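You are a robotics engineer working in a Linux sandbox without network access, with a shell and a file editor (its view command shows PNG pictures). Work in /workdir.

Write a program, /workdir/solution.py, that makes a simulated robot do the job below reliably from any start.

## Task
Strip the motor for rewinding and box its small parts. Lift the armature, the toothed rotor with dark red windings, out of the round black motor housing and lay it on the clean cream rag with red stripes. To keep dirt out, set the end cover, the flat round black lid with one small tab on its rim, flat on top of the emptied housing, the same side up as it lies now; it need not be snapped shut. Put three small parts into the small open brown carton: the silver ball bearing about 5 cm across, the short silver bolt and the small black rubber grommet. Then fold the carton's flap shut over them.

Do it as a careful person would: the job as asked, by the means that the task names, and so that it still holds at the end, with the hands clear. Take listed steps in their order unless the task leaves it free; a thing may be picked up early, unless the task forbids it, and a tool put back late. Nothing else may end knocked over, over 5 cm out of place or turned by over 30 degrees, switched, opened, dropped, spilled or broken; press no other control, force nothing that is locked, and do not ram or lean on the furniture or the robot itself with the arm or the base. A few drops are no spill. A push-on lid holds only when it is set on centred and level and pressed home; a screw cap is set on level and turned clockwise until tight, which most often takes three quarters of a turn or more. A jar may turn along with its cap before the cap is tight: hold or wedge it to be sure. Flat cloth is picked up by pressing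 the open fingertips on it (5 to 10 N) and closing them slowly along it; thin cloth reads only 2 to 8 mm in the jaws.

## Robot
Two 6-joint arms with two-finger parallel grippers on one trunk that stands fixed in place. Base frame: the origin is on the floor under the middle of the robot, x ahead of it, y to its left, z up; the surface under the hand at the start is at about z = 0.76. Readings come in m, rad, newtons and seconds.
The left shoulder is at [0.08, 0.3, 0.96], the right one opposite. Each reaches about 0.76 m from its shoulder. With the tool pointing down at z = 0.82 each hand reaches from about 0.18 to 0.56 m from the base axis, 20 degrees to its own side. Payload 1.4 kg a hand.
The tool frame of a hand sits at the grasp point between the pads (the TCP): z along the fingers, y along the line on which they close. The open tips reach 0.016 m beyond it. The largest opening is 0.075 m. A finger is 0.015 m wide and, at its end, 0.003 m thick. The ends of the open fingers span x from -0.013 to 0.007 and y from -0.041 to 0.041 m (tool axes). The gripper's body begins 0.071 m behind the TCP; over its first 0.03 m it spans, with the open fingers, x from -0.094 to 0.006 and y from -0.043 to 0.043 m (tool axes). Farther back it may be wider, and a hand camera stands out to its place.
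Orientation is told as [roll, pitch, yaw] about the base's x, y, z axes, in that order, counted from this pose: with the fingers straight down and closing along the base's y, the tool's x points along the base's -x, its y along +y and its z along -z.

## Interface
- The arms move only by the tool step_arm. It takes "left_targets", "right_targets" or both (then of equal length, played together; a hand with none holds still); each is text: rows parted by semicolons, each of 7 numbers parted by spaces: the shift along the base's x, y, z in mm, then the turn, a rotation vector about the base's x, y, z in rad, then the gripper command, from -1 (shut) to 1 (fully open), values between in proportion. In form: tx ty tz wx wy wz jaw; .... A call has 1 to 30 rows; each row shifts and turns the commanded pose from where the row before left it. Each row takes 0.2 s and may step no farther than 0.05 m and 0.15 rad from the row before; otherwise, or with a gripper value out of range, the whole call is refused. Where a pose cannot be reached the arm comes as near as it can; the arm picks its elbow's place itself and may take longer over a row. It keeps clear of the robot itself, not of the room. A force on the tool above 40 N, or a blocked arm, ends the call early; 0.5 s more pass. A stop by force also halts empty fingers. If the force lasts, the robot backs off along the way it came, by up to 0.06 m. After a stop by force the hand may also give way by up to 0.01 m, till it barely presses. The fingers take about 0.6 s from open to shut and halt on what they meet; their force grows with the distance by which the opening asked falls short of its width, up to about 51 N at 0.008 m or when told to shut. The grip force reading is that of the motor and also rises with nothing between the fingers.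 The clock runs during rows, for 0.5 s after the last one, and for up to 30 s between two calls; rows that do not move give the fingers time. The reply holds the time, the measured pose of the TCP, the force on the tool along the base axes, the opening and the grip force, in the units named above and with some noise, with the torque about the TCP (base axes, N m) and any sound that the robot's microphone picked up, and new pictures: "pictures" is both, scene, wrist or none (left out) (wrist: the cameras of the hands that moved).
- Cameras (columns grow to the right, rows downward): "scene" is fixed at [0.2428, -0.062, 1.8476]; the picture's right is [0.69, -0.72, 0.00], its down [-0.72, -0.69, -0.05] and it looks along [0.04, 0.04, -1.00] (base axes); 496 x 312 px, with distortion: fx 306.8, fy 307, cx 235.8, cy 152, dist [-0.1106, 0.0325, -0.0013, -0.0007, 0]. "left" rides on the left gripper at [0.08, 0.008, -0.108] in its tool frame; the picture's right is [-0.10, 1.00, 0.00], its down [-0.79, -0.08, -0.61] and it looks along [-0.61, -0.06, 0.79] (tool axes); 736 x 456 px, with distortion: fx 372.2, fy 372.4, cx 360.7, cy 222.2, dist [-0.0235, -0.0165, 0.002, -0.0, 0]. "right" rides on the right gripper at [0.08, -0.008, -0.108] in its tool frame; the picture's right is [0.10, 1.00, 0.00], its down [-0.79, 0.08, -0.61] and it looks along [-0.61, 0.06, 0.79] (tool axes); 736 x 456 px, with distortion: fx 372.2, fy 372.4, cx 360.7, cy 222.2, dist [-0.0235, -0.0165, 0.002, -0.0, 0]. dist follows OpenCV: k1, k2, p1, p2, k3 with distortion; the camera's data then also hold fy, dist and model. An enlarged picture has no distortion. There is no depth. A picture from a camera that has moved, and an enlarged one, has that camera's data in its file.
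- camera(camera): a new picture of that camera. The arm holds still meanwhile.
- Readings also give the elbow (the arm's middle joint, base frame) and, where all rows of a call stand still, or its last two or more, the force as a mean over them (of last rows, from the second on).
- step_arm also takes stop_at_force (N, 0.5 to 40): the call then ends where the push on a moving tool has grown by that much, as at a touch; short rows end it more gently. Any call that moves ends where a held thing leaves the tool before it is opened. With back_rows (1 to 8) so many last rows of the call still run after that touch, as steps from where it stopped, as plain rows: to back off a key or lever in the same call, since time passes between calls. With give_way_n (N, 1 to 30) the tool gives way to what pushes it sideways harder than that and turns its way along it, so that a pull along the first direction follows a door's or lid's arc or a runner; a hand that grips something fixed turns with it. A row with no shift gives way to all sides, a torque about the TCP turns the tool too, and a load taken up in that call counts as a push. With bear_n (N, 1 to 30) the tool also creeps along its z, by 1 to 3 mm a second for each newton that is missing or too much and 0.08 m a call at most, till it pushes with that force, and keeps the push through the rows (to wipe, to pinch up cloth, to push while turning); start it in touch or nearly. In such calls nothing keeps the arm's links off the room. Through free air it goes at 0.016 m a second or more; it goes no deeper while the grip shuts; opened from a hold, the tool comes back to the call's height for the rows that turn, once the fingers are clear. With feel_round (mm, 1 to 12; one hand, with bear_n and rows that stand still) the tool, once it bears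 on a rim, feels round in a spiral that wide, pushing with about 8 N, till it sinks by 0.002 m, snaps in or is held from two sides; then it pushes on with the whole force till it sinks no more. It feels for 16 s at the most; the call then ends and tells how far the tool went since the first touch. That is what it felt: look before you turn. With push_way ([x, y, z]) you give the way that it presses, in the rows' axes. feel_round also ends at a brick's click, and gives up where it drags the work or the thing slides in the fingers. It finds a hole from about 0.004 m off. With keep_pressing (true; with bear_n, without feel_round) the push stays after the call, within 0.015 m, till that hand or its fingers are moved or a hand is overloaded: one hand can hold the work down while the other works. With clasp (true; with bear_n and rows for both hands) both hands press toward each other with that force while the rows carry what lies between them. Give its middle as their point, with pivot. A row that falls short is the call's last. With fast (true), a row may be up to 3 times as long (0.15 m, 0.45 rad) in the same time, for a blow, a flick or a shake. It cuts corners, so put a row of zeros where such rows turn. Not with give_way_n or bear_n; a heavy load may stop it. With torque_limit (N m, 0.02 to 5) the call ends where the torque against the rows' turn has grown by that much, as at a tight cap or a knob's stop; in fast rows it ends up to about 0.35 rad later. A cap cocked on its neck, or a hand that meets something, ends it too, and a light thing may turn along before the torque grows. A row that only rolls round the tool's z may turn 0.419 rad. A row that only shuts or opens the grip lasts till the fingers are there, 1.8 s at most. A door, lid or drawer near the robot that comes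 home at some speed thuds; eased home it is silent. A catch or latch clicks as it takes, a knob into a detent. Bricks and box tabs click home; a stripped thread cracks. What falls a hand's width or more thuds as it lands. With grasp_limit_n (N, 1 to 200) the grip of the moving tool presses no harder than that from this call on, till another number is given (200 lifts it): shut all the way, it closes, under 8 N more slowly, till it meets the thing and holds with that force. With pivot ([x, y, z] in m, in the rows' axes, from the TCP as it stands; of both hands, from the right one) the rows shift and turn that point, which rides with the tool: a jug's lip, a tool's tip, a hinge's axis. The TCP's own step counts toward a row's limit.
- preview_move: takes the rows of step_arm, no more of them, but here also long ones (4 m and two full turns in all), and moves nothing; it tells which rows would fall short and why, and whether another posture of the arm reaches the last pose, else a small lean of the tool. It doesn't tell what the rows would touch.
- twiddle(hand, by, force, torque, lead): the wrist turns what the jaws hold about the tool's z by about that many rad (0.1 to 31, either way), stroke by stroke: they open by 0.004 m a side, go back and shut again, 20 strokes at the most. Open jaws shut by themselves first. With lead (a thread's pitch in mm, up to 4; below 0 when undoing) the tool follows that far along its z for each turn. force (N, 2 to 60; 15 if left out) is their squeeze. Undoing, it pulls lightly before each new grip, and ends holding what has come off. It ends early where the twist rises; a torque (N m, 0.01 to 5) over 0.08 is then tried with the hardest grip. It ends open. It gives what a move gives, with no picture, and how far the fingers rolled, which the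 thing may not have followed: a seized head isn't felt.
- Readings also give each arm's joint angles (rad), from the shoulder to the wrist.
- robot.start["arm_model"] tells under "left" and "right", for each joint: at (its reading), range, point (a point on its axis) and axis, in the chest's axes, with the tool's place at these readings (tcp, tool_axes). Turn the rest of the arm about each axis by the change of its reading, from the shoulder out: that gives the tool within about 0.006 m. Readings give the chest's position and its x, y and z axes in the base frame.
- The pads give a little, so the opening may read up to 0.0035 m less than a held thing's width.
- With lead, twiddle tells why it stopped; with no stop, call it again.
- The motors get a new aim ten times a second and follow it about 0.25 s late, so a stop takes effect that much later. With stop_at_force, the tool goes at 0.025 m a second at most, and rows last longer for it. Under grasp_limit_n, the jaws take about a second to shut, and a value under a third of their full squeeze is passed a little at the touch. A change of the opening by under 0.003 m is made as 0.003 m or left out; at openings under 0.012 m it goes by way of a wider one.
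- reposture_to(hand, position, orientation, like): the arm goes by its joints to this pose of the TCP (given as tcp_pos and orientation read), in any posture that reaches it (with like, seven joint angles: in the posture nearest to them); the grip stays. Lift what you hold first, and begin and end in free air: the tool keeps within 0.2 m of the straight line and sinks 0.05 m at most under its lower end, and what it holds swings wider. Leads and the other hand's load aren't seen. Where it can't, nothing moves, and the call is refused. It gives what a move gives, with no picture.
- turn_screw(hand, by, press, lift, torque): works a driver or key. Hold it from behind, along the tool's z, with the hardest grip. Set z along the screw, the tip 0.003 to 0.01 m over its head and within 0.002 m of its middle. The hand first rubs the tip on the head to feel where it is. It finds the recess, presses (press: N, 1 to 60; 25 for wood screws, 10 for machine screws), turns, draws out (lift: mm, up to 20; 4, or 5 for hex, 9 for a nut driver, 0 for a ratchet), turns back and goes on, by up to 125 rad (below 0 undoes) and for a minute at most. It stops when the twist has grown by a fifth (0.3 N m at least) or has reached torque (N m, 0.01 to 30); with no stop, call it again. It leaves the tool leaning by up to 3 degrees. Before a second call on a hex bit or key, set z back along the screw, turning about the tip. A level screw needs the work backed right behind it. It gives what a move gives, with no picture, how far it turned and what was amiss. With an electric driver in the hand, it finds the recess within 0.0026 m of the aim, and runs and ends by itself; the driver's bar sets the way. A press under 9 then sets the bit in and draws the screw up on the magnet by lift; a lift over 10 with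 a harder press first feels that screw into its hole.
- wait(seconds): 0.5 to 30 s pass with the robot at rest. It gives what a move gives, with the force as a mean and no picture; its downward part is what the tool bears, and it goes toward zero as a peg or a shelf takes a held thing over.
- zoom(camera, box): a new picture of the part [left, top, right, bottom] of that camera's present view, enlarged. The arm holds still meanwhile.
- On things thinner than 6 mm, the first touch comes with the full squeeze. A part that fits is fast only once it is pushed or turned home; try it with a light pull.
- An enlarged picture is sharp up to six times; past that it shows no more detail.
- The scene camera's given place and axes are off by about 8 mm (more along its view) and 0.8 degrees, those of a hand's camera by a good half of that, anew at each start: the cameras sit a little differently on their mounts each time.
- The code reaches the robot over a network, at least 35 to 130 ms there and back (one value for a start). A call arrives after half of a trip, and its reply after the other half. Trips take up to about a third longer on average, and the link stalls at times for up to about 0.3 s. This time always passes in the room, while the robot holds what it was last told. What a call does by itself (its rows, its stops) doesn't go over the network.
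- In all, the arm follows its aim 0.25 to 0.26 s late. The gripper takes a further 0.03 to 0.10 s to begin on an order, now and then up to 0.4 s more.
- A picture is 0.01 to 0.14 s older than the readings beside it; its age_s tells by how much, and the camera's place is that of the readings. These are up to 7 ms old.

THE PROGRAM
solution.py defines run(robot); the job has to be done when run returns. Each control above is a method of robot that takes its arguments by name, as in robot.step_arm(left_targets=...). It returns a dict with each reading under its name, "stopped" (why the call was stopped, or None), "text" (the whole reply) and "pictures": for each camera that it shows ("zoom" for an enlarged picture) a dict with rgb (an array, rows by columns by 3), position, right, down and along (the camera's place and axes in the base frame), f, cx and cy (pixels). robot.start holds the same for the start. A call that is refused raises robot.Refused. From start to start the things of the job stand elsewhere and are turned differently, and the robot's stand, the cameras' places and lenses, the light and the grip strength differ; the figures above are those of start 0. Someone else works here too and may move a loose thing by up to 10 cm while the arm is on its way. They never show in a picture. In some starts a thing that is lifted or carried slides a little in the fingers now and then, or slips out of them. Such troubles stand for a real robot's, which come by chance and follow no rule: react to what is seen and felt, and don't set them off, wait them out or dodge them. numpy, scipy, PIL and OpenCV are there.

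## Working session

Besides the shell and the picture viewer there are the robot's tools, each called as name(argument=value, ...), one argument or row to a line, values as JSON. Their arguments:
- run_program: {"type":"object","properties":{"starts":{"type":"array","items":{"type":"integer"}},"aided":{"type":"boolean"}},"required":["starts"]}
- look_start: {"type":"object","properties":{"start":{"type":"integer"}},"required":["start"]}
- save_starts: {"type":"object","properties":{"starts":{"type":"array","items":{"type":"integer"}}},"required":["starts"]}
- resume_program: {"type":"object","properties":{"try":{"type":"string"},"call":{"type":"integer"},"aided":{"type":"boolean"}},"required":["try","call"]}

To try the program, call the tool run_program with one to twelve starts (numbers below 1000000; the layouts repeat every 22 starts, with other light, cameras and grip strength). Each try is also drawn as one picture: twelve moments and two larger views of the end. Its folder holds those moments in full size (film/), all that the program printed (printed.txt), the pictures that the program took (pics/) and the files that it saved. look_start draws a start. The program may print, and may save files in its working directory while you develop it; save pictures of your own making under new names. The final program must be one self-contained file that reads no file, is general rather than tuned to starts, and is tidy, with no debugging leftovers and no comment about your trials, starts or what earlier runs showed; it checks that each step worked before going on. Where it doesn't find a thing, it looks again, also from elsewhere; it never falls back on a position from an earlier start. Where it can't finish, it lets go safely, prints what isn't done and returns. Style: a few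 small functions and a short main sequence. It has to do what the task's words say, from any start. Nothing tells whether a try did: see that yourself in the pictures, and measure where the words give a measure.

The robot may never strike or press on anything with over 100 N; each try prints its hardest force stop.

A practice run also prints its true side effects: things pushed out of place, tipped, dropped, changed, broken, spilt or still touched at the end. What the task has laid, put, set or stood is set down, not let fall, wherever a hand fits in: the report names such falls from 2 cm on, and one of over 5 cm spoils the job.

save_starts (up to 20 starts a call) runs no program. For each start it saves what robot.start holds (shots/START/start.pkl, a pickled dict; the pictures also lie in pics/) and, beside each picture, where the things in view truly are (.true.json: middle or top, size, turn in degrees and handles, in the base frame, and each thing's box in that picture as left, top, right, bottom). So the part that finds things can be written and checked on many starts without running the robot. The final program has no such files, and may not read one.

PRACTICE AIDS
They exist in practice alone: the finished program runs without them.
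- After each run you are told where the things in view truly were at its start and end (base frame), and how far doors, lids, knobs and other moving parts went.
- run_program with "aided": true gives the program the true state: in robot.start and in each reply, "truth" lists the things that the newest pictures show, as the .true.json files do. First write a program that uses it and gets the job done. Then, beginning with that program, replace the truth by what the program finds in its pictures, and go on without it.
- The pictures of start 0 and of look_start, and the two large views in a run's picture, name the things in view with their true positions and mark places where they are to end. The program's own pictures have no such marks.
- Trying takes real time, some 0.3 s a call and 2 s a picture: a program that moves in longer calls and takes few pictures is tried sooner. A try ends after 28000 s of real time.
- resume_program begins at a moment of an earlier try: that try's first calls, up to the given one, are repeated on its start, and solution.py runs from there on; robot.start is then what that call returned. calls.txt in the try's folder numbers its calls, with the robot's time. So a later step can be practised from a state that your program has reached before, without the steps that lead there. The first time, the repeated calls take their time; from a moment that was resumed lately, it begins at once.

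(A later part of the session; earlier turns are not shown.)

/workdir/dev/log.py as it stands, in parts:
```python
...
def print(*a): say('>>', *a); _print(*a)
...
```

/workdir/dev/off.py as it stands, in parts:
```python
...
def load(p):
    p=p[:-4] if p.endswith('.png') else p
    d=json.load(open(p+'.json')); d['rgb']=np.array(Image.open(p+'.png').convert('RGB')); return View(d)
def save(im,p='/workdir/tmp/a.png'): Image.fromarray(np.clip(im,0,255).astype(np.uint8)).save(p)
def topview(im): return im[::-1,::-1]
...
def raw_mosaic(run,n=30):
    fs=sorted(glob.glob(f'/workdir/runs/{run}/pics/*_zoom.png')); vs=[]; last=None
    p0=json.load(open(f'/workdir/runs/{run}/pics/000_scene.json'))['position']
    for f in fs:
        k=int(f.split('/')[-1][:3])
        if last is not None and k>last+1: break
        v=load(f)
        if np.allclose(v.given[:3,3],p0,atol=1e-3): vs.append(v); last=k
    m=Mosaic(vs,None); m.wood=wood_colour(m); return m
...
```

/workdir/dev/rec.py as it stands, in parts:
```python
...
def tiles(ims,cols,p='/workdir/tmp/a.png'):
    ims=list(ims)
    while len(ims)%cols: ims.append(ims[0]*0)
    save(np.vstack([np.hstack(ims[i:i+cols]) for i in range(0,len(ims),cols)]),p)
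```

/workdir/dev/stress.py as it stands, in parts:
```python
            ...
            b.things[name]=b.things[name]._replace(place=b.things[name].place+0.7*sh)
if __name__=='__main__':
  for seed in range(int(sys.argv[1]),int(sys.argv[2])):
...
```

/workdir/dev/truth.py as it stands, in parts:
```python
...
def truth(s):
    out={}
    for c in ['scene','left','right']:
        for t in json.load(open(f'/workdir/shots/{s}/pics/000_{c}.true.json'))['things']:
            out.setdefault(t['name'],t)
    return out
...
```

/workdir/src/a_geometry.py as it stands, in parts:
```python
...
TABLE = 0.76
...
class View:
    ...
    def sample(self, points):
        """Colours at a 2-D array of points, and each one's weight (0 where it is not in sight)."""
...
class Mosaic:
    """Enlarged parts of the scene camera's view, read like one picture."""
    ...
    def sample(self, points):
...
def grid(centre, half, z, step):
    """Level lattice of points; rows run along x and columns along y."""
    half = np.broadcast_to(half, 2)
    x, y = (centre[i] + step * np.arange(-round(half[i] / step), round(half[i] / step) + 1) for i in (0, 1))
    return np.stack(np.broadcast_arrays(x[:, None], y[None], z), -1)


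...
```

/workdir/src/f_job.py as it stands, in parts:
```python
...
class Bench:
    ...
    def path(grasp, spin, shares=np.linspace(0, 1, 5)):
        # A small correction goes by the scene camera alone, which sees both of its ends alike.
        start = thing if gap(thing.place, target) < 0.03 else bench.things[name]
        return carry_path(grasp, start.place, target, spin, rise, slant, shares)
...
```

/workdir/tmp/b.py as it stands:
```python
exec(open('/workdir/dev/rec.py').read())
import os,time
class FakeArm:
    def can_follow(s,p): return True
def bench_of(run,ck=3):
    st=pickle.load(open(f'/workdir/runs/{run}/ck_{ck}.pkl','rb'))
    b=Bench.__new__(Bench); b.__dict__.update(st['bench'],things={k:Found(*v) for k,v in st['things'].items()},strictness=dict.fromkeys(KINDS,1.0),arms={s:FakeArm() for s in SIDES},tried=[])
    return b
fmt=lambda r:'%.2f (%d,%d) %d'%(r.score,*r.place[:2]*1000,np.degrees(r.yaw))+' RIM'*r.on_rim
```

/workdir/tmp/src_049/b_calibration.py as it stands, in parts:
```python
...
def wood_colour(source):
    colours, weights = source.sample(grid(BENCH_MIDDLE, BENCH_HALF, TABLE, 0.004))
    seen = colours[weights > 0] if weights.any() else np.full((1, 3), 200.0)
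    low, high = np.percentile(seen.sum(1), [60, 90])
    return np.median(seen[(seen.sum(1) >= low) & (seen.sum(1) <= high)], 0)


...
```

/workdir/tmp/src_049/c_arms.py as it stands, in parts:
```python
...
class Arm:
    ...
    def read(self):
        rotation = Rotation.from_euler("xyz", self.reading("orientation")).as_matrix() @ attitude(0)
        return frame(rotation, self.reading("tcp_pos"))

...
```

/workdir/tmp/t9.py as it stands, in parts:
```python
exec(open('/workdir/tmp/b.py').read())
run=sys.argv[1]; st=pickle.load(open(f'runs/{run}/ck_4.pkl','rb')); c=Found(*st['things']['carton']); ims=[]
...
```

```bash
cd /workdir && sed -n 1,420p solution.py
```

```text
"""Strip the motor and box its small parts.

The hand cameras are first matched to the scene camera, which tells where the arms truly are. The things are then
found by their shapes. Each step is planned round what stands on the table, and repeated until a new look shows it done.
"""
import heapq
from collections import namedtuple
from contextlib import suppress
from itertools import product

import cv2
import numpy as np
from scipy.optimize import least_squares
from scipy.spatial import cKDTree
from scipy.spatial.transform import Rotation

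TABLE = 0.76
UP = np.array([0.0, 0.0, 1.0])
SIDES = {"left": 1, "right": -1}


class Trouble(Exception):
    """A step did not work out."""


# ---------------------------------------------------------------- geometry

def turn(vector):
    return cv2.Rodrigues(np.asarray(vector, float))[0]


def turn_between(a, b):
    return Rotation.from_matrix(b[:3, :3] @ a[:3, :3].T).as_rotvec()


def frame(rotation=np.eye(3), position=(0, 0, 0)):
    pose = np.eye(4)
    pose[:3, :3], pose[:3, 3] = rotation, position
    return pose


def apply(pose, points):
    return np.asarray(points) @ pose[:3, :3].T + pose[:3, 3]


def shifted(pose, shift):
    return frame(pose[:3, :3], pose[:3, 3] + shift)


def at_height(pose, z):
    return shifted(pose, UP * (z - pose[2, 3]))


def back(pose, distance):
    return shifted(pose, -distance * pose[:3, 2])


def between(a, b, share):
    return frame(turn(share * turn_between(a, b)) @ a[:3, :3], a[:3, 3] + share * (b[:3, 3] - a[:3, 3]))


def apart(a, b):
    """Distance between two poses; a turn counts as the arc of a finger's length."""
    return max(np.linalg.norm(a[:3, 3] - b[:3, 3]), np.linalg.norm(turn_between(a, b)) / 12)


def gap(a, b):
    """Level distance between two points."""
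    return np.hypot(*(a - b)[:2])


def heading(angle):
    return np.array([np.cos(angle), np.sin(angle), 0.0])


def turns(step, span=360, about=0.0):
    return about + np.radians(np.arange(-span / 2, span / 2, step))


def attitude(yaw, tilt=0.0, bank=0.0):
    """Fingers down, camera opposite to yaw; tilt swings the tips toward yaw, bank to its left."""
    return turn([0, 0, yaw]) @ turn([0, -tilt, 0]) @ turn([bank, 0, 0]) @ np.diag([-1.0, 1, -1])


# Joints: swivel, shoulder, elbow, wrist pitch, wrist yaw, roll.
UPPER, FORE, FORE_BEND, WRIST, OUTSET = 0.264, 0.2522, 0.2396, 0.074, 0.02
WRIST_TO_TCP = np.array([0.044, 0.0, 0.1665])
JOINT_LOW = np.array([-2.4, -1.3, 0.55, -1.4, -1.4, -1.98])
JOINT_HIGH = np.array([2.4, 1.95, 2.85, 1.43, 1.4, 1.98])


def arm_base(side):
    return np.array([0.06, 0.3 * SIDES[side], 0.96])


def tool_pose(side, joints):
    swivel, shoulder, elbow, pitch, yaw, roll = joints
    angles = np.array([shoulder, shoulder + elbow - FORE_BEND, shoulder + elbow + pitch])
    links = np.array([UPPER, FORE, WRIST])
    plane = turn([0, 0, swivel])
    wrist = arm_base(side) + plane @ [OUTSET + links @ np.sin(angles), 0, links @ np.cos(angles)]
    rotation = plane @ turn([0, angles[2], 0]) @ turn([-yaw, 0, 0]) @ turn([0, 0, roll])
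    return frame(rotation, wrist + rotation @ WRIST_TO_TCP)


def joints_for(side, pose, margin=-np.inf):
    """Joint angles for a tool pose, or for a pose near it that keeps this margin to the joints' limits."""
    low, high = JOINT_LOW + margin, JOINT_HIGH - margin
    wrist = pose[:3, 3] - pose[:3, :3] @ WRIST_TO_TCP - arm_base(side)
    swivel = np.arctan2(wrist[1], wrist[0])
    local = turn([0, 0, -swivel]) @ pose[:3, :3]
    total = np.arctan2(local[0, 2], local[2, 2]) % (2 * np.pi)
    out = np.hypot(*wrist[:2]) - OUTSET - WRIST * np.sin(total)
    rise = wrist[2] - WRIST * np.cos(total)
    bend = np.arccos(np.clip((out ** 2 + rise ** 2 - UPPER ** 2 - FORE ** 2) / (2 * UPPER * FORE), -1, 1))
    bend = np.clip(bend + FORE_BEND, low[2], high[2]) - FORE_BEND
    shoulder = np.arctan2(out, rise) - np.arctan2(FORE * np.sin(bend), UPPER + FORE * np.cos(bend))
    elbow = bend + FORE_BEND
    across = np.array([np.cos(total), 0, -np.sin(total)]) @ local
    return np.clip([swivel, shoulder, elbow, total - shoulder - elbow,
                    np.arcsin(np.clip(local[1, 2], -1, 1)), np.arctan2(-across[1], across[0])], low, high)


def in_reach(side, pose, margin=0.05):
    return tool_pose(side, joints_for(side, pose, margin))


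def lattice(*spans, step=4):
    """Points that fill a box; spans and step are in millimetres."""
    axes = [np.linspace(low, high, round((high - low) / step) + 1) for low, high in spans]
    return np.stack(np.meshgrid(*axes), -1).reshape(-1, 3) / 1000


def column(radius, low, high, x=0, step=4):
    points = lattice((-radius, radius), (-radius, radius), (low, high), step=step)
    return points[np.hypot(*points[:, :2].T) < (radius + step / 4) / 1000] + [x / 1000, 0, 0]


def finger_points(opening, side):
    """A finger is a fin that grows broader and thicker from its tip to the hand's body."""
    points = []
    for depth in np.arange(0, 75, 5):
        breadth, thickness = np.interp(depth, [0, 49, 58, 67], [11, 59, 72, 101]), np.interp(depth, [0, 30, 74], [3, 7, 25])
        y = side * (500 * opening + thickness)
        points.append(lattice((7 - breadth, 7), (y, y), (16 - depth, 16 - depth), step=6))
        points.append(lattice((7, 7), (side * 500 * opening,) * 2, (16 - depth, 16 - depth)))
    return np.concatenate(points)


def hand_points(opening):
    """Points of the fingers, body, wrist and camera, in the tool frame."""
    camera = apply(frame(turn([0, -0.66, 0]), [0.08, 0, -0.108]), lattice((-24, 24), (-32, 32), (-26, 0), step=13))
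    return np.concatenate([finger_points(opening, -1), finger_points(opening, 1), camera,
                           lattice((-94, 6), (-43, 43), (-101, -71), step=15), column(35, -200, -110, -44, 18)])


def gravity_levers(joints):
    """Rough share of its greatest gravity load that each joint bears."""
    _, shoulder, elbow, pitch, yaw, _ = joints
    total = shoulder + elbow + pitch
    hand = np.sin(total) * np.cos(yaw)
    fore = 0.75 * np.sin(shoulder + elbow - FORE_BEND) + 0.25 * hand
    return np.array([0, 0.6 * np.sin(shoulder) + 0.5 * fore, fore, hand, np.sin(yaw), 0])


# ---------------------------------------------------------------- pictures

class View:
    """A picture with the pose of its camera."""

    def __init__(self, picture):
        self.rgb = picture["rgb"]
        axes = np.column_stack([picture["right"], picture["down"], picture["along"]])
        self.given = frame(Rotation.from_matrix(axes).as_matrix(), picture["position"])
        self.pose = self.given
        self.lens = np.array([[picture["f"], 0, picture["cx"]],
                              [0, picture.get("fy", picture["f"]), picture["cy"]], [0, 0, 1]])
        self.dist = np.array(picture.get("dist", np.zeros(5)), float)
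        self.free = np.ones(self.rgb.shape[:2], np.uint8)

    def project(self, points):
        local = (np.asarray(points) - self.pose[:3, 3]) @ self.pose[:3, :3]
        depth = np.maximum(local[..., 2], 1e-4)
        x, y = local[..., 0] / depth, local[..., 1] / depth
        k1, k2, p1, p2, _ = self.dist
        r2 = np.minimum(x * x + y * y, 2.0)
        scale = 1 + k1 * r2 + k2 * r2 * r2
        u = x * scale + 2 * p1 * x * y * (r2 < 2) + p2 * (r2 + 2 * x * x) * (r2 < 2)
        v = y * scale + 2 * p2 * x * y * (r2 < 2) + p1 * (r2 + 2 * y * y) * (r2 < 2)
        return np.stack([u, v], -1) * np.diag(self.lens)[:2] + self.lens[:2, 2]

    def rays(self, pixels):
        """Unit rays in the camera's own axes."""
        flat = cv2.undistortPoints(np.asarray(pixels, float).reshape(-1, 1, 2), self.lens, self.dist)[:, 0]
        rays = np.column_stack([flat, np.ones(len(flat))])
        return rays / np.linalg.norm(rays, axis=1, keepdims=True)

    def sample(self, points):
        """Colours at a 2-D array of points, and each one's weight (0 where it is not in sight)."""
        u, v = np.moveaxis(self.project(points).clip(-9, 9999).astype(np.float32), -1, 0)
        rows, columns = self.free.shape
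        inset = np.minimum(np.minimum(u, columns - 1 - u), np.minimum(v, rows - 1 - v)).clip(0)
        colours = cv2.remap(self.rgb.astype(np.float32), u, v, cv2.INTER_LINEAR)
        return colours, inset * cv2.remap(self.free, u, v, cv2.INTER_NEAREST)


class Mosaic:
    """Enlarged parts of the scene camera's view, read like one picture."""

    def __init__(self, views, wood):
        self.views, self.pose, self.wood = views, views[0].pose, wood

    def sample(self, points):
        colours, weights = np.zeros(points.shape, np.float32), np.zeros(points.shape[:2], np.float32)
        for view in self.views:
            colour, weight = view.sample(points)
            colours += colour * weight[..., None]
            weights += weight
        return colours / np.maximum(weights, 1e-6)[..., None], weights


def grid(centre, half, z, step):
    """Level lattice of points; rows run along x and columns along y."""
    half = np.broadcast_to(half, 2)
    x, y = (centre[i] + step * np.arange(-round(half[i] / step), round(half[i] / step) + 1) for i in (0, 1))
    return np.stack(np.broadcast_arrays(x[:, None], y[None], z), -1)


def blur(image, sigma):
    return cv2.GaussianBlur(image.astype(np.float32), (0, 0), sigma)


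def peak(scores):
    """Best score and its place, to a fraction of a cell (None at the border)."""
    i, j = np.unravel_index(scores.argmax(), scores.shape)
    if not (0 < i < scores.shape[0] - 1 and 0 < j < scores.shape[1] - 1):
        return scores[i, j], None
    lines = scores[i - 1:i + 2, j], scores[i, j - 1:j + 2]
    return scores[i, j], np.array([i, j]) + [0.5 * (a - c) / min(a - 2 * b + c, -1e-9) for a, b, c in lines]


# ---------------------------------------------------------------- calibration

BENCH_MIDDLE, BENCH_HALF = np.array([0.5, 0.05, TABLE]), np.array([0.34, 0.62])
FINGERTIPS = np.array([[0.006, -0.039, 0.015], [0.006, 0.039, 0.015]])


class Calibration:
    """What is truly off in the scene camera's pose and in each arm's joints and camera mount."""

    SPREAD = np.concatenate([[0.01] * 3, [0.008] * 3] + 2 * [
        [0.008, 0.012, 0.012, 0.05, 0.03, 0.04], [0.015] * 6, [0.005] * 3, [0.004] * 3])

    def __init__(self, picture):
        self.values = np.zeros(len(self.SPREAD))
        self.whole, self.wood = View(picture), None

    def part(self, side):
        return self.values[6:24] if side == "left" else self.values[24:]

    def scene(self, given):
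        return frame(turn(self.values[:3]) @ given[:3, :3], given[:3, 3] + self.values[3:6])

    def joint_error(self, side, joints):
        return self.part(side)[:6] + self.part(side)[6:12] * gravity_levers(joints)

    def tool(self, side, read):
        joints = joints_for(side, read)
        return tool_pose(side, joints + self.joint_error(side, joints))

    def mount(self, side, read, given):
        """The hand camera's pose in the tool frame."""
        nominal, error = np.linalg.inv(read) @ given, self.part(side)[12:]
        return frame(turn(error[:3]) @ nominal[:3, :3], nominal[:3, 3] + error[3:])

    def place(self, view):
        view.pose = self.tool(view.side, view.read) @ self.mount(view.side, view.read, view.given)
        return view

    def misfit(self, scene, views):
        """Millimetres by which the hand cameras' sight lines miss the matched spots of the table."""
        eye, parts = self.scene(scene), []
        for view in views:
            rays = view.scene_rays @ eye[:3, :3].T
            spots = eye[:3, 3] + rays * (TABLE - eye[2, 3]) / rays[:, 2:]
            parts.append(sight_gap(apply(np.linalg.inv(self.place(view).pose), spots), view.own_rays))
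        return np.concatenate(parts)

    def fit(self, scene, views, tips):
        def residuals(scaled):
            self.values = scaled * self.SPREAD
            misfit = self.misfit(scene, views)
            parts = [scaled, np.sign(misfit) * np.sqrt(np.sqrt(1 + (misfit / 0.8) ** 2) - 1)]
            for side, (view, rays) in tips.items():
                mount = self.mount(side, view.read, view.given)
                parts.append(sight_gap(apply(np.linalg.inv(mount), FINGERTIPS), rays) / 0.2)
            return np.concatenate(parts)
        self.values = least_squares(residuals, self.values / self.SPREAD, max_nfev=40, ftol=1e-4).x * self.SPREAD
        return np.median(np.abs(self.misfit(scene, views)))


def sight_gap(points, rays):
    return 1000 * (points - rays * points[:, 2:] / rays[:, 2:])[:, :2].ravel()


def grain(colours, weights):
    """Fine texture, freed of shading and contrast."""
    gray = np.log(colours.mean(2) + 8)
    band = blur(gray, 1) - blur(gray, 4)
    return band / (np.sqrt(blur(band ** 2, 5)) + 0.008) * cv2.erode((weights > 0).astype(np.uint8), np.ones((7, 7)))


def match_table(view, mosaic, chart, reach):
    """Pair a few spots of a hand picture with the same spots on the scene camera's chart of the table."""
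    points, bare, chart_grain = chart
    step = points[1, 0, 0] - points[0, 0, 0]
    half, search = 16, int(reach / step)
    colours, weights = view.sample(points)
    weights = weights * (np.linalg.norm(points - view.pose[:3, 3], axis=2) < 0.48)
    texture, edge = grain(colours, weights), half + search
    seen = cv2.blur(((weights > 0) & (colours.mean(2) > 40)).astype(np.float32), (2 * half + 7,) * 2) > 0.93
    padded, own, found = np.pad(chart_grain, edge), [], []
    for i, j in np.argwhere((seen & bare)[half:-half:12, half:-half:12]) * 12 + half:
        scores = cv2.matchTemplate(padded[i:i + 2 * edge + 1, j:j + 2 * edge + 1],
                                   texture[i - half:i + half + 1, j - half:j + half + 1], cv2.TM_CCOEFF_NORMED)
        score, place = peak(scores)
        if place is not None and score > 0.3:
            own.append(points[i, j, :2] / step)
            found.append(own[-1] + place - search)
    if len(own) < 20:
        return False
    warp, agree = cv2.findHomography(np.array(own), np.array(found), cv2.RANSAC, 1.2)
    if warp is None or agree.sum() < max(20, 0.25 * len(own)):
        return False
    own = np.array(own, np.float32)[agree.ravel() > 0]
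    own = cv2.kmeans(own, 8, None, (cv2.TERM_CRITERIA_MAX_ITER, 10, 0), 1, cv2.KMEANS_PP_CENTERS)[2]
    found = cv2.perspectiveTransform(own[None], warp)[0]
    view.own_rays, view.scene_rays = (apply(np.linalg.inv(pose), np.column_stack([spots * step, [TABLE] * 8]))
                                      for pose, spots in ((view.pose, own), (mosaic.pose, found)))
    return True


def table_chart(mosaic, step, bare_only):
    """Points of the table, which of them to match, and their texture."""
    points = grid(BENCH_MIDDLE, BENCH_HALF, TABLE, step)
    colours, weights = mosaic.sample(points)
    tint = blur(colours, 0.002 / step) / mosaic.wood + 1e-3
    bare = (tint.min(2) > 0.4) & (tint[..., 0] / tint[..., 2] < 1.17)
    return points, (blur(bare, 0.008 / step) > 0.97) | (not bare_only), grain(colours, weights)


def wood_colour(source):
    colours, weights = source.sample(grid(BENCH_MIDDLE, BENCH_HALF, TABLE, 0.004))
    seen = colours[weights > 0] if weights.any() else np.full((1, 3), 200.0)
    low, high = np.percentile(seen.sum(1), [60, 90])
    return np.median(seen[(seen.sum(1) >= low) & (seen.sum(1) <= high)], 0)


def hand_outline(views):
    """The hand is what stays dark in all its camera's pictures."""
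    bright = np.percentile([view.rgb.mean(2) for view in views], 85, axis=0)
    return bright, bright < 0.5 * np.median(bright[:bright.shape[0] // 3])


def fingertip_rays(view, bright):
    pixels = []
    for u, v in view.project(apply(view.read, FINGERTIPS)):
        left, top = int(u) - 40, int(v) - 40
        window = cv2.resize(bright[top:top + 80, left:left + 80].astype(np.float32), None, fx=4, fy=4)
        dark = (window < np.percentile(window, [2, 60]).mean()).astype(np.uint8)
        _, labels, stats, _ = cv2.connectedComponentsWithStats(dark)
        rows, columns = np.nonzero(labels == 1 + stats[1:, cv2.CC_STAT_AREA].argmax())
        pixels.append((np.array([columns[rows < rows.min() + 12].mean() + 0.5, rows.min()]) / 4 - 0.5) + [left, top])
    return view.rays(pixels)


# ---------------------------------------------------------------- arms

FULL_OPENING, CRUISE = 0.075, 0.945
FRICTION = np.array([0.003, 0.011, 0.005, 0.004, 0.003, 0.0035])
DEAD_BAND = 0.0012


def polar_pose(side, swivel, radius, z, yaw=0.0, tilt=0.0):
    """A pose by its bearing from the shoulder; angles are mirrored for the right arm."""
    swivel, yaw = swivel * SIDES[side], yaw * SIDES[side]
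    return at_height(frame(attitude(swivel + yaw, tilt), arm_base(side) + radius * heading(swivel)), z)


def aloft(side, pose):
    """A pose above this one, from which the arm can swing over everything."""
    return in_reach(side, at_height(pose, max(pose[2, 3], CRUISE)))


def steps_for(a, b, step, angle):
    """Shares of the way from a to b, eased at both ends."""
    count = max(np.linalg.norm(b[:3, 3] - a[:3, 3]) / step, np.linalg.norm(turn_between(a, b)) / angle, 1e-3)
    shares = np.linspace(0, 1, int(np.ceil(1.25 * count)) + 1)[1:]
    return shares - 0.25 * np.sin(2 * np.pi * shares) / (2 * np.pi)


def swing_path(side, start, goal, shares):
    """A move by the joints, but no lower than the straight way."""
    a, b = joints_for(side, start), joints_for(side, goal)
    poses = [tool_pose(side, a + share * (b - a)) for share in shares]
    return [at_height(pose, max(pose[2, 3], start[2, 3] + share * (goal[2, 3] - start[2, 3])))
            for pose, share in zip(poses, shares)]


class Arm:
    """One arm, moved by its true (calibrated) pose."""

    def __init__(self, robot, side, calibration):
        self.robot, self.side, self.calibration = robot, side, calibration
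        self.reply, self.width, self.load = robot.start, FULL_OPENING, None
        self.take_stock()

    def take_stock(self):
        self.aim, self.goal = self.read(), self.pose()
        self.trim, self.way = np.zeros(6), np.zeros(6)
```

```bash
cd /workdir && cat dev/truth.py | head -40; for s in 300 309; do ls runs/051_start$s/pics/*.png | xargs -n1 basename | tr '\n' ' '; echo; done; sed -n '1400,1605p' solution.py
```

```text
import json,pickle,glob
def truth(s):
    out={}
    for c in ['scene','left','right']:
        for t in json.load(open(f'/workdir/shots/{s}/pics/000_{c}.true.json'))['things']:
            out.setdefault(t['name'],t)
    return out
def start(s): return pickle.load(open(f'/workdir/shots/{s}/start.pkl','rb'))
000_left.png 000_right.png 000_scene.png 009_zoom.png 010_zoom.png 011_zoom.png 012_zoom.png 013_zoom.png 014_zoom.png 015_zoom.png 016_zoom.png 017_zoom.png 018_zoom.png 020_left.png 023_left.png 026_left.png 028_left.png 031_left.png 034_left.png 036_left.png 039_left.png 041_left.png 046_right.png 048_right.png 051_right.png 054_right.png 056_right.png 059_right.png 061_right.png 064_right.png 066_right.png 072_zoom.png 073_zoom.png 074_zoom.png 075_zoom.png 076_zoom.png 077_zoom.png 078_zoom.png 079_zoom.png 080_zoom.png 081_zoom.png 087_left.png 090_left.png 113_zoom.png 114_zoom.png 115_zoom.png 116_zoom.png 117_zoom.png 118_zoom.png 119_zoom.png 120_zoom.png 121_zoom.png 122_zoom.png 128_left.png 130_left.png 152_zoom.png 153_zoom.png 154_zoom.png 155_zoom.png 156_zoom.png 157_zoom.png 158_zoom.png 159_zoom.png 160_zoom.png 161_zoom.png 167_right.png 170_right.png 176_zoom.png 177_zoom.png 178_zoom.png 179_zoom.png 180_zoom.png 181_zoom.png 182_zoom.png 183_zoom.png 184_zoom.png 185_zoom.png 190_right.png 193_right.png 202_right.png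 223_zoom.png 224_zoom.png 225_zoom.png 226_zoom.png 227_zoom.png 228_zoom.png 229_zoom.png 230_zoom.png 231_zoom.png 232_zoom.png 236_right.png 240_right.png 242_right.png 254_right.png 273_zoom.png 274_zoom.png 275_zoom.png 276_zoom.png 277_zoom.png 278_zoom.png 279_zoom.png 280_zoom.png 281_zoom.png 282_zoom.png 287_right.png 290_right.png 299_right.png 321_zoom.png 322_zoom.png 323_zoom.png 324_zoom.png 325_zoom.png 326_zoom.png 327_zoom.png 328_zoom.png 329_zoom.png 330_zoom.png 348_zoom.png 349_zoom.png 350_zoom.png 351_zoom.png 352_zoom.png 353_zoom.png 354_zoom.png 355_zoom.png 356_zoom.png 357_zoom.png 
000_left.png 000_right.png 000_scene.png 009_zoom.png 010_zoom.png 011_zoom.png 012_zoom.png 013_zoom.png 014_zoom.png 015_zoom.png 016_zoom.png 017_zoom.png 018_zoom.png 019_zoom.png 020_zoom.png 021_zoom.png 022_zoom.png 023_zoom.png 024_zoom.png 025_zoom.png 026_zoom.png 027_zoom.png 028_zoom.png 029_zoom.png 030_zoom.png 032_left.png 035_left.png 037_left.png 040_left.png 042_left.png 045_left.png 047_left.png 050_left.png 052_left.png 056_right.png 059_right.png 061_right.png 064_right.png 066_right.png 069_right.png 071_right.png 074_right.png 076_right.png 079_zoom.png 081_zoom.png 082_zoom.png 083_zoom.png 084_zoom.png 085_zoom.png 086_zoom.png 087_zoom.png 088_zoom.png 089_zoom.png 090_zoom.png 091_zoom.png 092_zoom.png 093_zoom.png 094_zoom.png 095_zoom.png 100_left.png 103_left.png 127_zoom.png 128_zoom.png 129_zoom.png 130_zoom.png 131_zoom.png 132_zoom.png 133_zoom.png 134_zoom.png 135_zoom.png 136_zoom.png 137_zoom.png 138_zoom.png 139_zoom.png 140_zoom.png 141_zoom.png 142_zoom.png 147_left.png 149_left.png 172_zoom.png 173_zoom.png 174_zoom.png 175_zoom.png 176_zoom.png 177_zoom.png 178_zoom.png 179_zoom.png 180_zoom.png 181_zoom.png 182_zoom.png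 183_zoom.png 184_zoom.png 185_zoom.png 186_zoom.png 187_zoom.png 192_right.png 196_right.png 205_right.png 223_zoom.png 224_zoom.png 225_zoom.png 226_zoom.png 227_zoom.png 228_zoom.png 229_zoom.png 230_zoom.png 231_zoom.png 232_zoom.png 233_zoom.png 234_zoom.png 235_zoom.png 236_zoom.png 237_zoom.png 238_zoom.png 243_right.png 246_right.png 257_right.png 279_zoom.png 280_zoom.png 281_zoom.png 282_zoom.png 283_zoom.png 284_zoom.png 285_zoom.png 286_zoom.png 287_zoom.png 288_zoom.png 289_zoom.png 290_zoom.png 291_zoom.png 292_zoom.png 293_zoom.png 294_zoom.png 299_right.png 302_right.png 311_right.png 331_zoom.png 332_zoom.png 333_zoom.png 334_zoom.png 335_zoom.png 336_zoom.png 337_zoom.png 338_zoom.png 339_zoom.png 340_zoom.png 341_zoom.png 342_zoom.png 343_zoom.png 344_zoom.png 345_zoom.png 346_zoom.png 364_zoom.png 365_zoom.png 366_zoom.png 367_zoom.png 368_zoom.png 369_zoom.png 370_zoom.png 371_zoom.png 372_zoom.png 373_zoom.png 374_zoom.png 375_zoom.png 376_zoom.png 377_zoom.png 378_zoom.png 379_zoom.png 
        ways += [Way(cost + tilt ** 2 + abs(bank), side, [start, end]) for side in SIDES]
    way = bench.choose(ways, lambda way: crowding(room, hand, lead_in(way.side, way.poses[0]) + way.poses))
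    if way is NO_WAY:
        raise Trouble(f"there is no way to take the {name}")
    arm, (start, end) = bench.arms[way.side], way.poses
    arm.width = spread
    bench.tried.append(start)
    arm.come_above(start)
    arm.ease(start)
    arm.line(end, 0.004)
    arm.line(between(end, start, 0.15), 0.005)


def bring_out(bench, name):
    """A thing that cannot be taken straight to its goal is carried to a free spot first, or else pushed clear."""
    if name == "armature" or name == "cover" and bench.covered():
        raise Trouble(f"there is no way to take the {name}")
    spot = bench.free_spot(name)
    if gap(bench.things[name].place, spot) > 0.03 and plan_carry(bench, name, spot)[0] is not NO_WAY:
        carry(bench, name, spot)
    else:
        push_clear(bench, name)


def carry(bench, name, target):
    """Take a thing level to the target and set it down there."""
    bench.need(name)
    way, path = plan_carry(bench, name, target)
    if way is NO_WAY:
        return bring_out(bench, name)
    arm, grasp = bench.arms[way.side], pick_up(bench, name, way)
    _, lifted, *level, down = path(grasp, way.detail, [0, *steps_for(way.poses[1], way.poses[-2], 0.02, 0.1)])
    arm.line(between(grasp, lifted, 0.3), 0.005)
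    arm.learn()
    arm.line(lifted, 0.008)
    if name == "armature":
        arm.load = arm.load._replace(refuge=down)
    arm.settle(0.004)
    arm.follow(level)
    arm.settle()
    check_hold(arm)
    arm.touch_down(down)
    arm.let_go(bench.kind(name).opening)
    bench.things[name] = bench.things[name]._replace(place=target, yaw=bench.things[name].yaw + way.detail)


def mark_boxed(bench, name):
    bench.boxed.add(name)
    bench.things.pop(name, None)


def carton_in_place(arm, carton):
    """The carton has to fit the hand camera's picture where it was, and no better close by."""
    view, yaws = arm.look(), turns(5, 20, carton.yaw)
    here, close_by = (best(carton_fits(view, carton.place, half, yaws, OPEN_FOLD)) for half in (0.016, 0.04))
    return here.score > max(0.22, close_by.score - 0.07)


def drop_in(bench, arm):
    """Lower the load into the carton and let go of it there."""
    name, carton, release = arm.load.name, bench.things["carton"], arm.reading("opening") + 0.006
    way = bench.choose(ways_into(carton, hand_points(release), arm.load.points[::3]), lambda way: 0)
    if way is NO_WAY:
        raise Trouble("there is no way into the carton")
    above, passed = way.poses[0], []
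    arm.swing(aloft(arm.side, shifted(above, 0.045 * above[:3, 0])))
    if not carton_in_place(arm, carton):
        bench.tried.append(above)
        raise Trouble("the carton is not where it was")
    arm.line(shifted(above, 0.01 * UP))
    arm.settle()
    for pose in way.poses:
        check_hold(arm)
        arm.learn()
        arm.line(pose, 0.008)
        if arm.miss() > 0.011:
            arm.stop_pressing()
            if apply(arm.pose(), arm.load.points)[:, 2].min() > TABLE + CARTON_HEIGHT - 0.03:
                raise Trouble("the way into the carton is blocked")
            break
        passed.append(pose)
    arm.let_go(release)
    mark_boxed(bench, name)
    for pose in reversed(passed):
        arm.line(pose)


def recover(bench):
    """Free the hands: what they still hold is set down, and what fell over the carton's mouth lies in it."""
    for arm in bench.arms.values():
        if not arm.load:
            continue
        name, refuge = arm.load.name, arm.load.refuge
        with suppress(Trouble):
            arm.jaws(0)
        if holds(arm):
            here, there = aloft(arm.side, arm.goal), aloft(arm.side, refuge)
            for move, pose in [(arm.line, here), (arm.swing, there), (arm.touch_down, refuge)]:
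                with suppress(Trouble):
                    move(pose)
        elif name in PARTS and gap(arm.pose()[:3, 3], bench.things["carton"].place) < 0.08:
            mark_boxed(bench, name)
        with suppress(Trouble):
            arm.let_go(arm.reading("opening") + 0.012)


# ---------------------------------------------------------------- the job

def armature_on_rag(bench):
    offset = apply(np.linalg.inv(pose_of(bench.need("rag"))), bench.need("armature").place)
    return abs(offset[:2]).max() < 0.045


def lay_armature(bench):
    carry(bench, "armature", bench.need("rag").place)


def cover_on_housing(bench):
    return gap(bench.need("cover").place, bench.need("housing").place) < 0.005 and bench.covered()


def set_cover(bench):
    carry(bench, "cover", bench.need("housing").place + UP * HOUSING_HEIGHT)


def parts_boxed(bench):
    return not bench.to_box()


def box_part(bench):
    """The right hand boxes the next part; one that lies too far for it is first brought nearer."""
    name, arm = bench.to_box()[0], bench.arms["right"]
    bench.need("carton")
    ways = (Way(bias, "right", [grasp]) for bias, grasp in grasps_of(name, bench.need(name)))
    way, spot = bench.choose(ways, bench.hindrance(name)), bench.free_spot(name)
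    awkward = way.cost > 0.4 and gap(spot, bench.things[name].place) > 0.06
    if way is NO_WAY or awkward and plan_carry(bench, name, spot)[0].cost + 0.3 < way.cost:
        return carry(bench, name, spot)
    pick_up(bench, name, way)
    arm.withdraw()
    check_hold(arm)
    drop_in(bench, arm)


def flap_shut(bench):
    return bench.fold is not None and bench.fold > 3


def shut_flap(bench):
    carton, hand = bench.need("carton"), hand_points(0)
    room, body = bench.room(), cKDTree(apply(pose_of(carton), CARTON_BODY))
    way = bench.choose(ways_round_flap(carton), lambda way: (
        crowding(room, hand, lead_in(way.side, way.poses[0]) + way.poses[:1]) + crowding(body, hand, way.poses[1:])))
    if way is NO_WAY:
        raise Trouble("there is no way under the flap")
    bench.tried.append(way.poses[0])
    arm, rotation = bench.arms[way.side], way.poses[0][:3, :3]
    angles = np.radians([*range(-24, 126, 6), *range(126, 156, 2), 180])
    under, *round_hinge, shut = flap_path(carton, rotation, way.detail, angles)
    shut = shifted(shut, UP * (TABLE + CARTON_HEIGHT - apply(shut, hand[hand[:, 2] > 0.01])[:, 2].min()))
    arm.width, bench.fold = 0, OPEN_FOLD
    arm.come_above(under)
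    arm.settle()
    arm.line(under, 0.008)
    arm.line(round_hinge[0], 0.006)
    arm.learn()
    arm.follow(round_hinge)
    arm.learn()
    arm.line(shut, 0.001)
    arm.press_down()
    arm.line(shifted(shut, UP * 0.03))


JOB = [("find the things on the table", Bench.ready, Bench.get_ready, 3),
       ("lay the armature on the rag", armature_on_rag, lay_armature, 6),
       ("set the cover on the housing", cover_on_housing, set_cover, 8),
       ("put the bearing, the bolt and the grommet into the carton", parts_boxed, box_part, 16),
       ("fold the flap shut", flap_shut, shut_flap, 5)]


def accomplish(bench, done, act, attempts):
    """Act and look again until the step is seen to be done."""
    bench.tried = []
    for attempt in range(attempts + 1):
        try:
            if done(bench):
                return True
            if attempt < attempts:
                act(bench)
        except (Trouble, bench.robot.Refused) as trouble:
            print(f"Setback: {trouble}.")
            recover(bench)
        bench.look_over()
    return False


def run(robot):
    """Take the steps in their order; before each one, the earlier ones are checked again."""
    bench = Bench(robot)
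    for stage in range(len(JOB)):
        for task, *step in JOB[:stage + 1]:
            if not accomplish(bench, *step):
                left_over = dict.fromkeys([task] + [later for later, *_ in JOB[stage:]])
                print(f"Not done: {'; '.join(left_over)}.")
                return
    print("The job is done.")
```

```bash
cd /workdir && cat > tmp/verify.py <<'EOF'
exec(open('/workdir/tmp/b.py').read())
def groups(run):
    fs=sorted(glob.glob(f'/workdir/runs/{run}/pics/*_zoom.png')); G=[]; last=-9
    for f in fs:
        k=int(f.split('/')[-1][:3])
        if k>last+1: G.append([])
        G[-1].append(f); last=k
    return G
def cart(s):
    for k,t in truth(s%22).items():
        if 'carton' in k or 'box' in k: return t
def show(prefix,starts,which,out):
    ims=[]
    for s in starts:
        G=groups(f'{prefix}_start{s}')
        m=Mosaic([load(f) for f in G[which]],None); m.wood=wood_colour(m)
        t=cart(s); p=np.array(t.get('middle',t.get('top')))
        c,w=m.sample(grid(p,0.10,TABLE+0.02,0.0005))
        im=np.ascontiguousarray(topview(np.clip(c/m.wood.mean()*200,0,255)).astype(np.uint8))
        cv2.putText(im,str(s),(5,22),0,0.7,(0,255,0),2); ims.append(im)
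    tiles(ims,4,out)
if __name__=='__main__':
    a=sys.argv
    S=range(int(a[2]),int(a[3])+1)
    show(a[1],S,-2,'/workdir/tmp/v_before.png'); show(a[1],S,-1,'/workdir/tmp/v_after.png')
EOF
python -c "
import sys; sys.path.insert(0,'dev')
from truth import truth
print({k:list(v) for k,v in truth(0).items() if 'cart' in k or 'box' in k})
print(list(truth(0)))"
python tmp/verify.py 051 300 311
```

```text
{'small open carton': ['name', 'centre', 'size', 'yaw', 'tilt', 'foot_top_z', 'box'], 'carton flap': ['name', 'centre', 'moves', 'axis', 'pivot', 'now', 'shut_open', 'box']}
['motor armature', 'clean cream rag', 'motor end cover', 'motor housing', 'old bearing', 'small open carton', 'rubber grommet', 'short bolt', 'carton flap', 'air-con compressor', 'small pry bar', 'grey screwdriver', 'extension bar', 'small spanner', 'small hex key', 'medium hex key']Traceback (most recent call last):
  File "/workdir/tmp/verify.py", line 25, in <module>
    show(a[1],S,-2,'/workdir/tmp/v_before.png'); show(a[1],S,-1,'/workdir/tmp/v_after.png')
    ~~~~^^^^^^^^^^^^^^^^^^^^^^^^^^^^^^^^^^^^^^^
  File "/workdir/tmp/verify.py", line 18, in show
    c,w=m.sample(grid(p,0.10,TABLE+0.02,0.0005))
                 ~~~~^^^^^^^^^^^^^^^^^^^^^^^^^^
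  File "<string>", line 225, in grid
  File "<string>", line 225, in <genexpr>
IndexError: too many indices for array: array is 0-dimensional, but 1 were indexed
```

```bash
cd /workdir && sed -i "s/p=np.array(t.get('middle',t.get('top')))/p=np.array(t['centre'])/; s/if 'carton' in k or 'box' in k: return t/if k=='small open carton': return t/" tmp/verify.py && python tmp/verify.py 051 300 311
```

```text
(no output)
```

View /workdir/tmp/v_before.png

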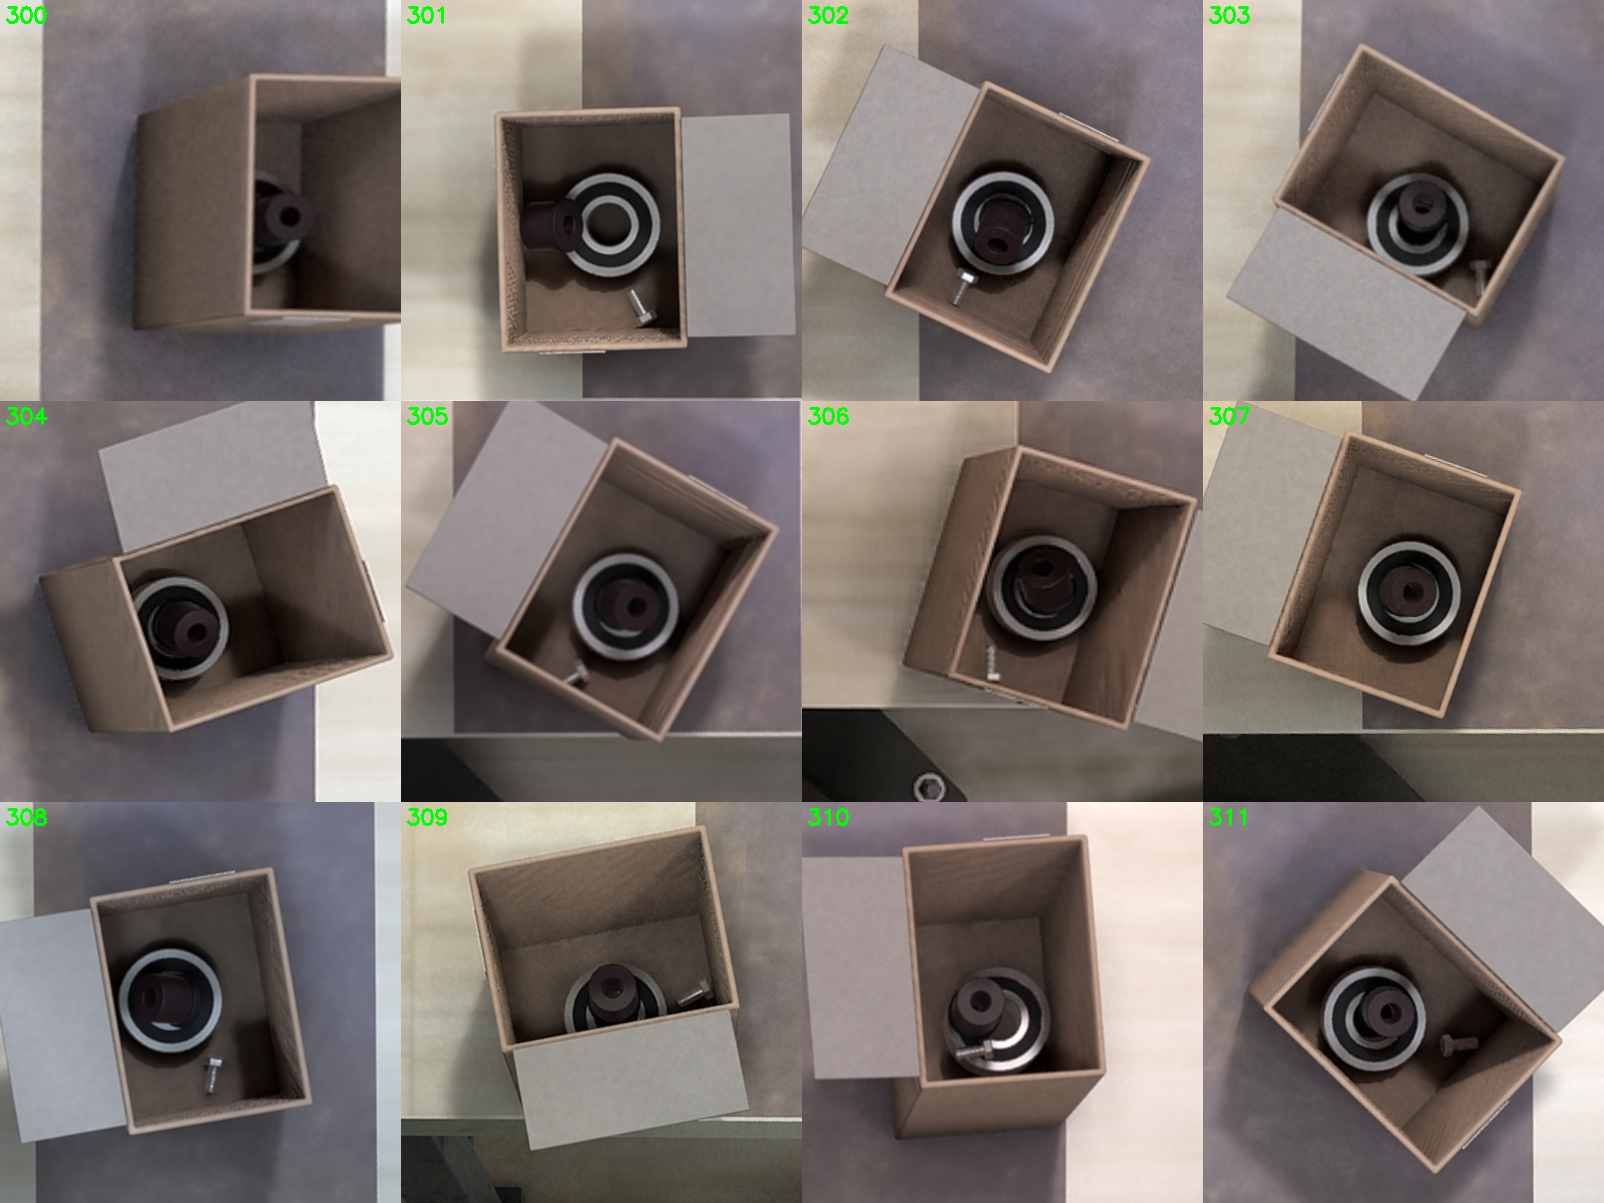

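```bash
cd /workdir && cat > tmp/v2.py <<'EOF'
__name__='x'
exec(open('/workdir/tmp/verify.py').read())
ims=[]
for s in (307,300,304):
  G=groups(f'051_start{s}')
  for which in (-4,-3,-2,-1):
    m=Mosaic([load(f) for f in G[which]],None); m.wood=wood_colour(m)
    p=np.array(cart(s)['centre'])
    c,w=m.sample(grid(p,0.08,TABLE+0.01,0.0004))
    im=np.ascontiguousarray(topview(np.clip(c/m.wood.mean()*260,0,255)).astype(np.uint8))
    cv2.putText(im,f'{s} {which}',(5,22),0,0.7,(0,255,0),2); ims.append(im)
tiles(ims,4,'/workdir/tmp/v2.png')
EOF
python tmp/v2.py; cat runs/051_start307/printed.txt
```

```text
Setback: the bearing is not where it was.
The job is done.
```

View /workdir/tmp/v2.png

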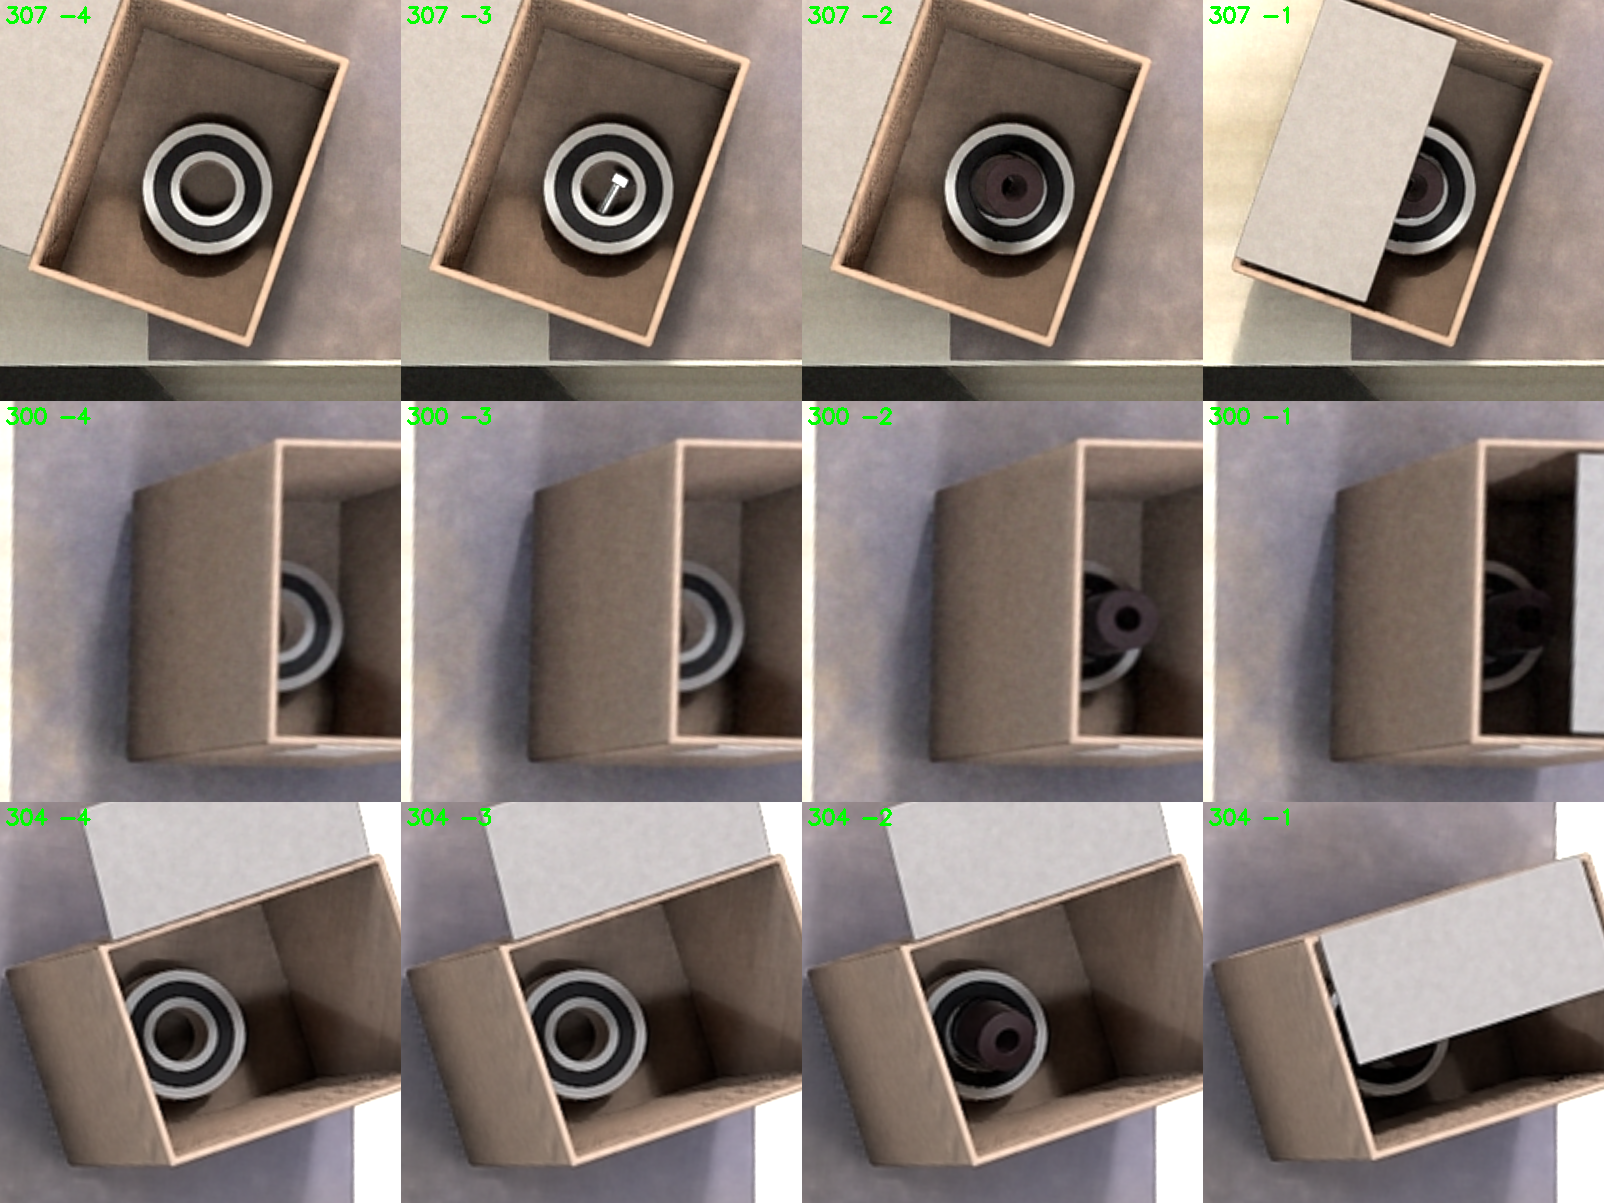

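```bash
cd /workdir && python - <<'EOF'
import glob,numpy as np
from PIL import Image
ims=[]
for s in (300,304):
    f=sorted(glob.glob(f'runs/051_start{s}/pics/*_right.png'))[-1]
    print(f); im=np.array(Image.open(f).convert('RGB')).astype(float)
    ims.append(np.clip(im*1.5,0,255))
Image.fromarray(np.hstack(ims).astype(np.uint8)).save('tmp/v3.png')
EOF
```

```text
runs/051_start300/pics/299_right.png
runs/051_start304/pics/358_right.png
```

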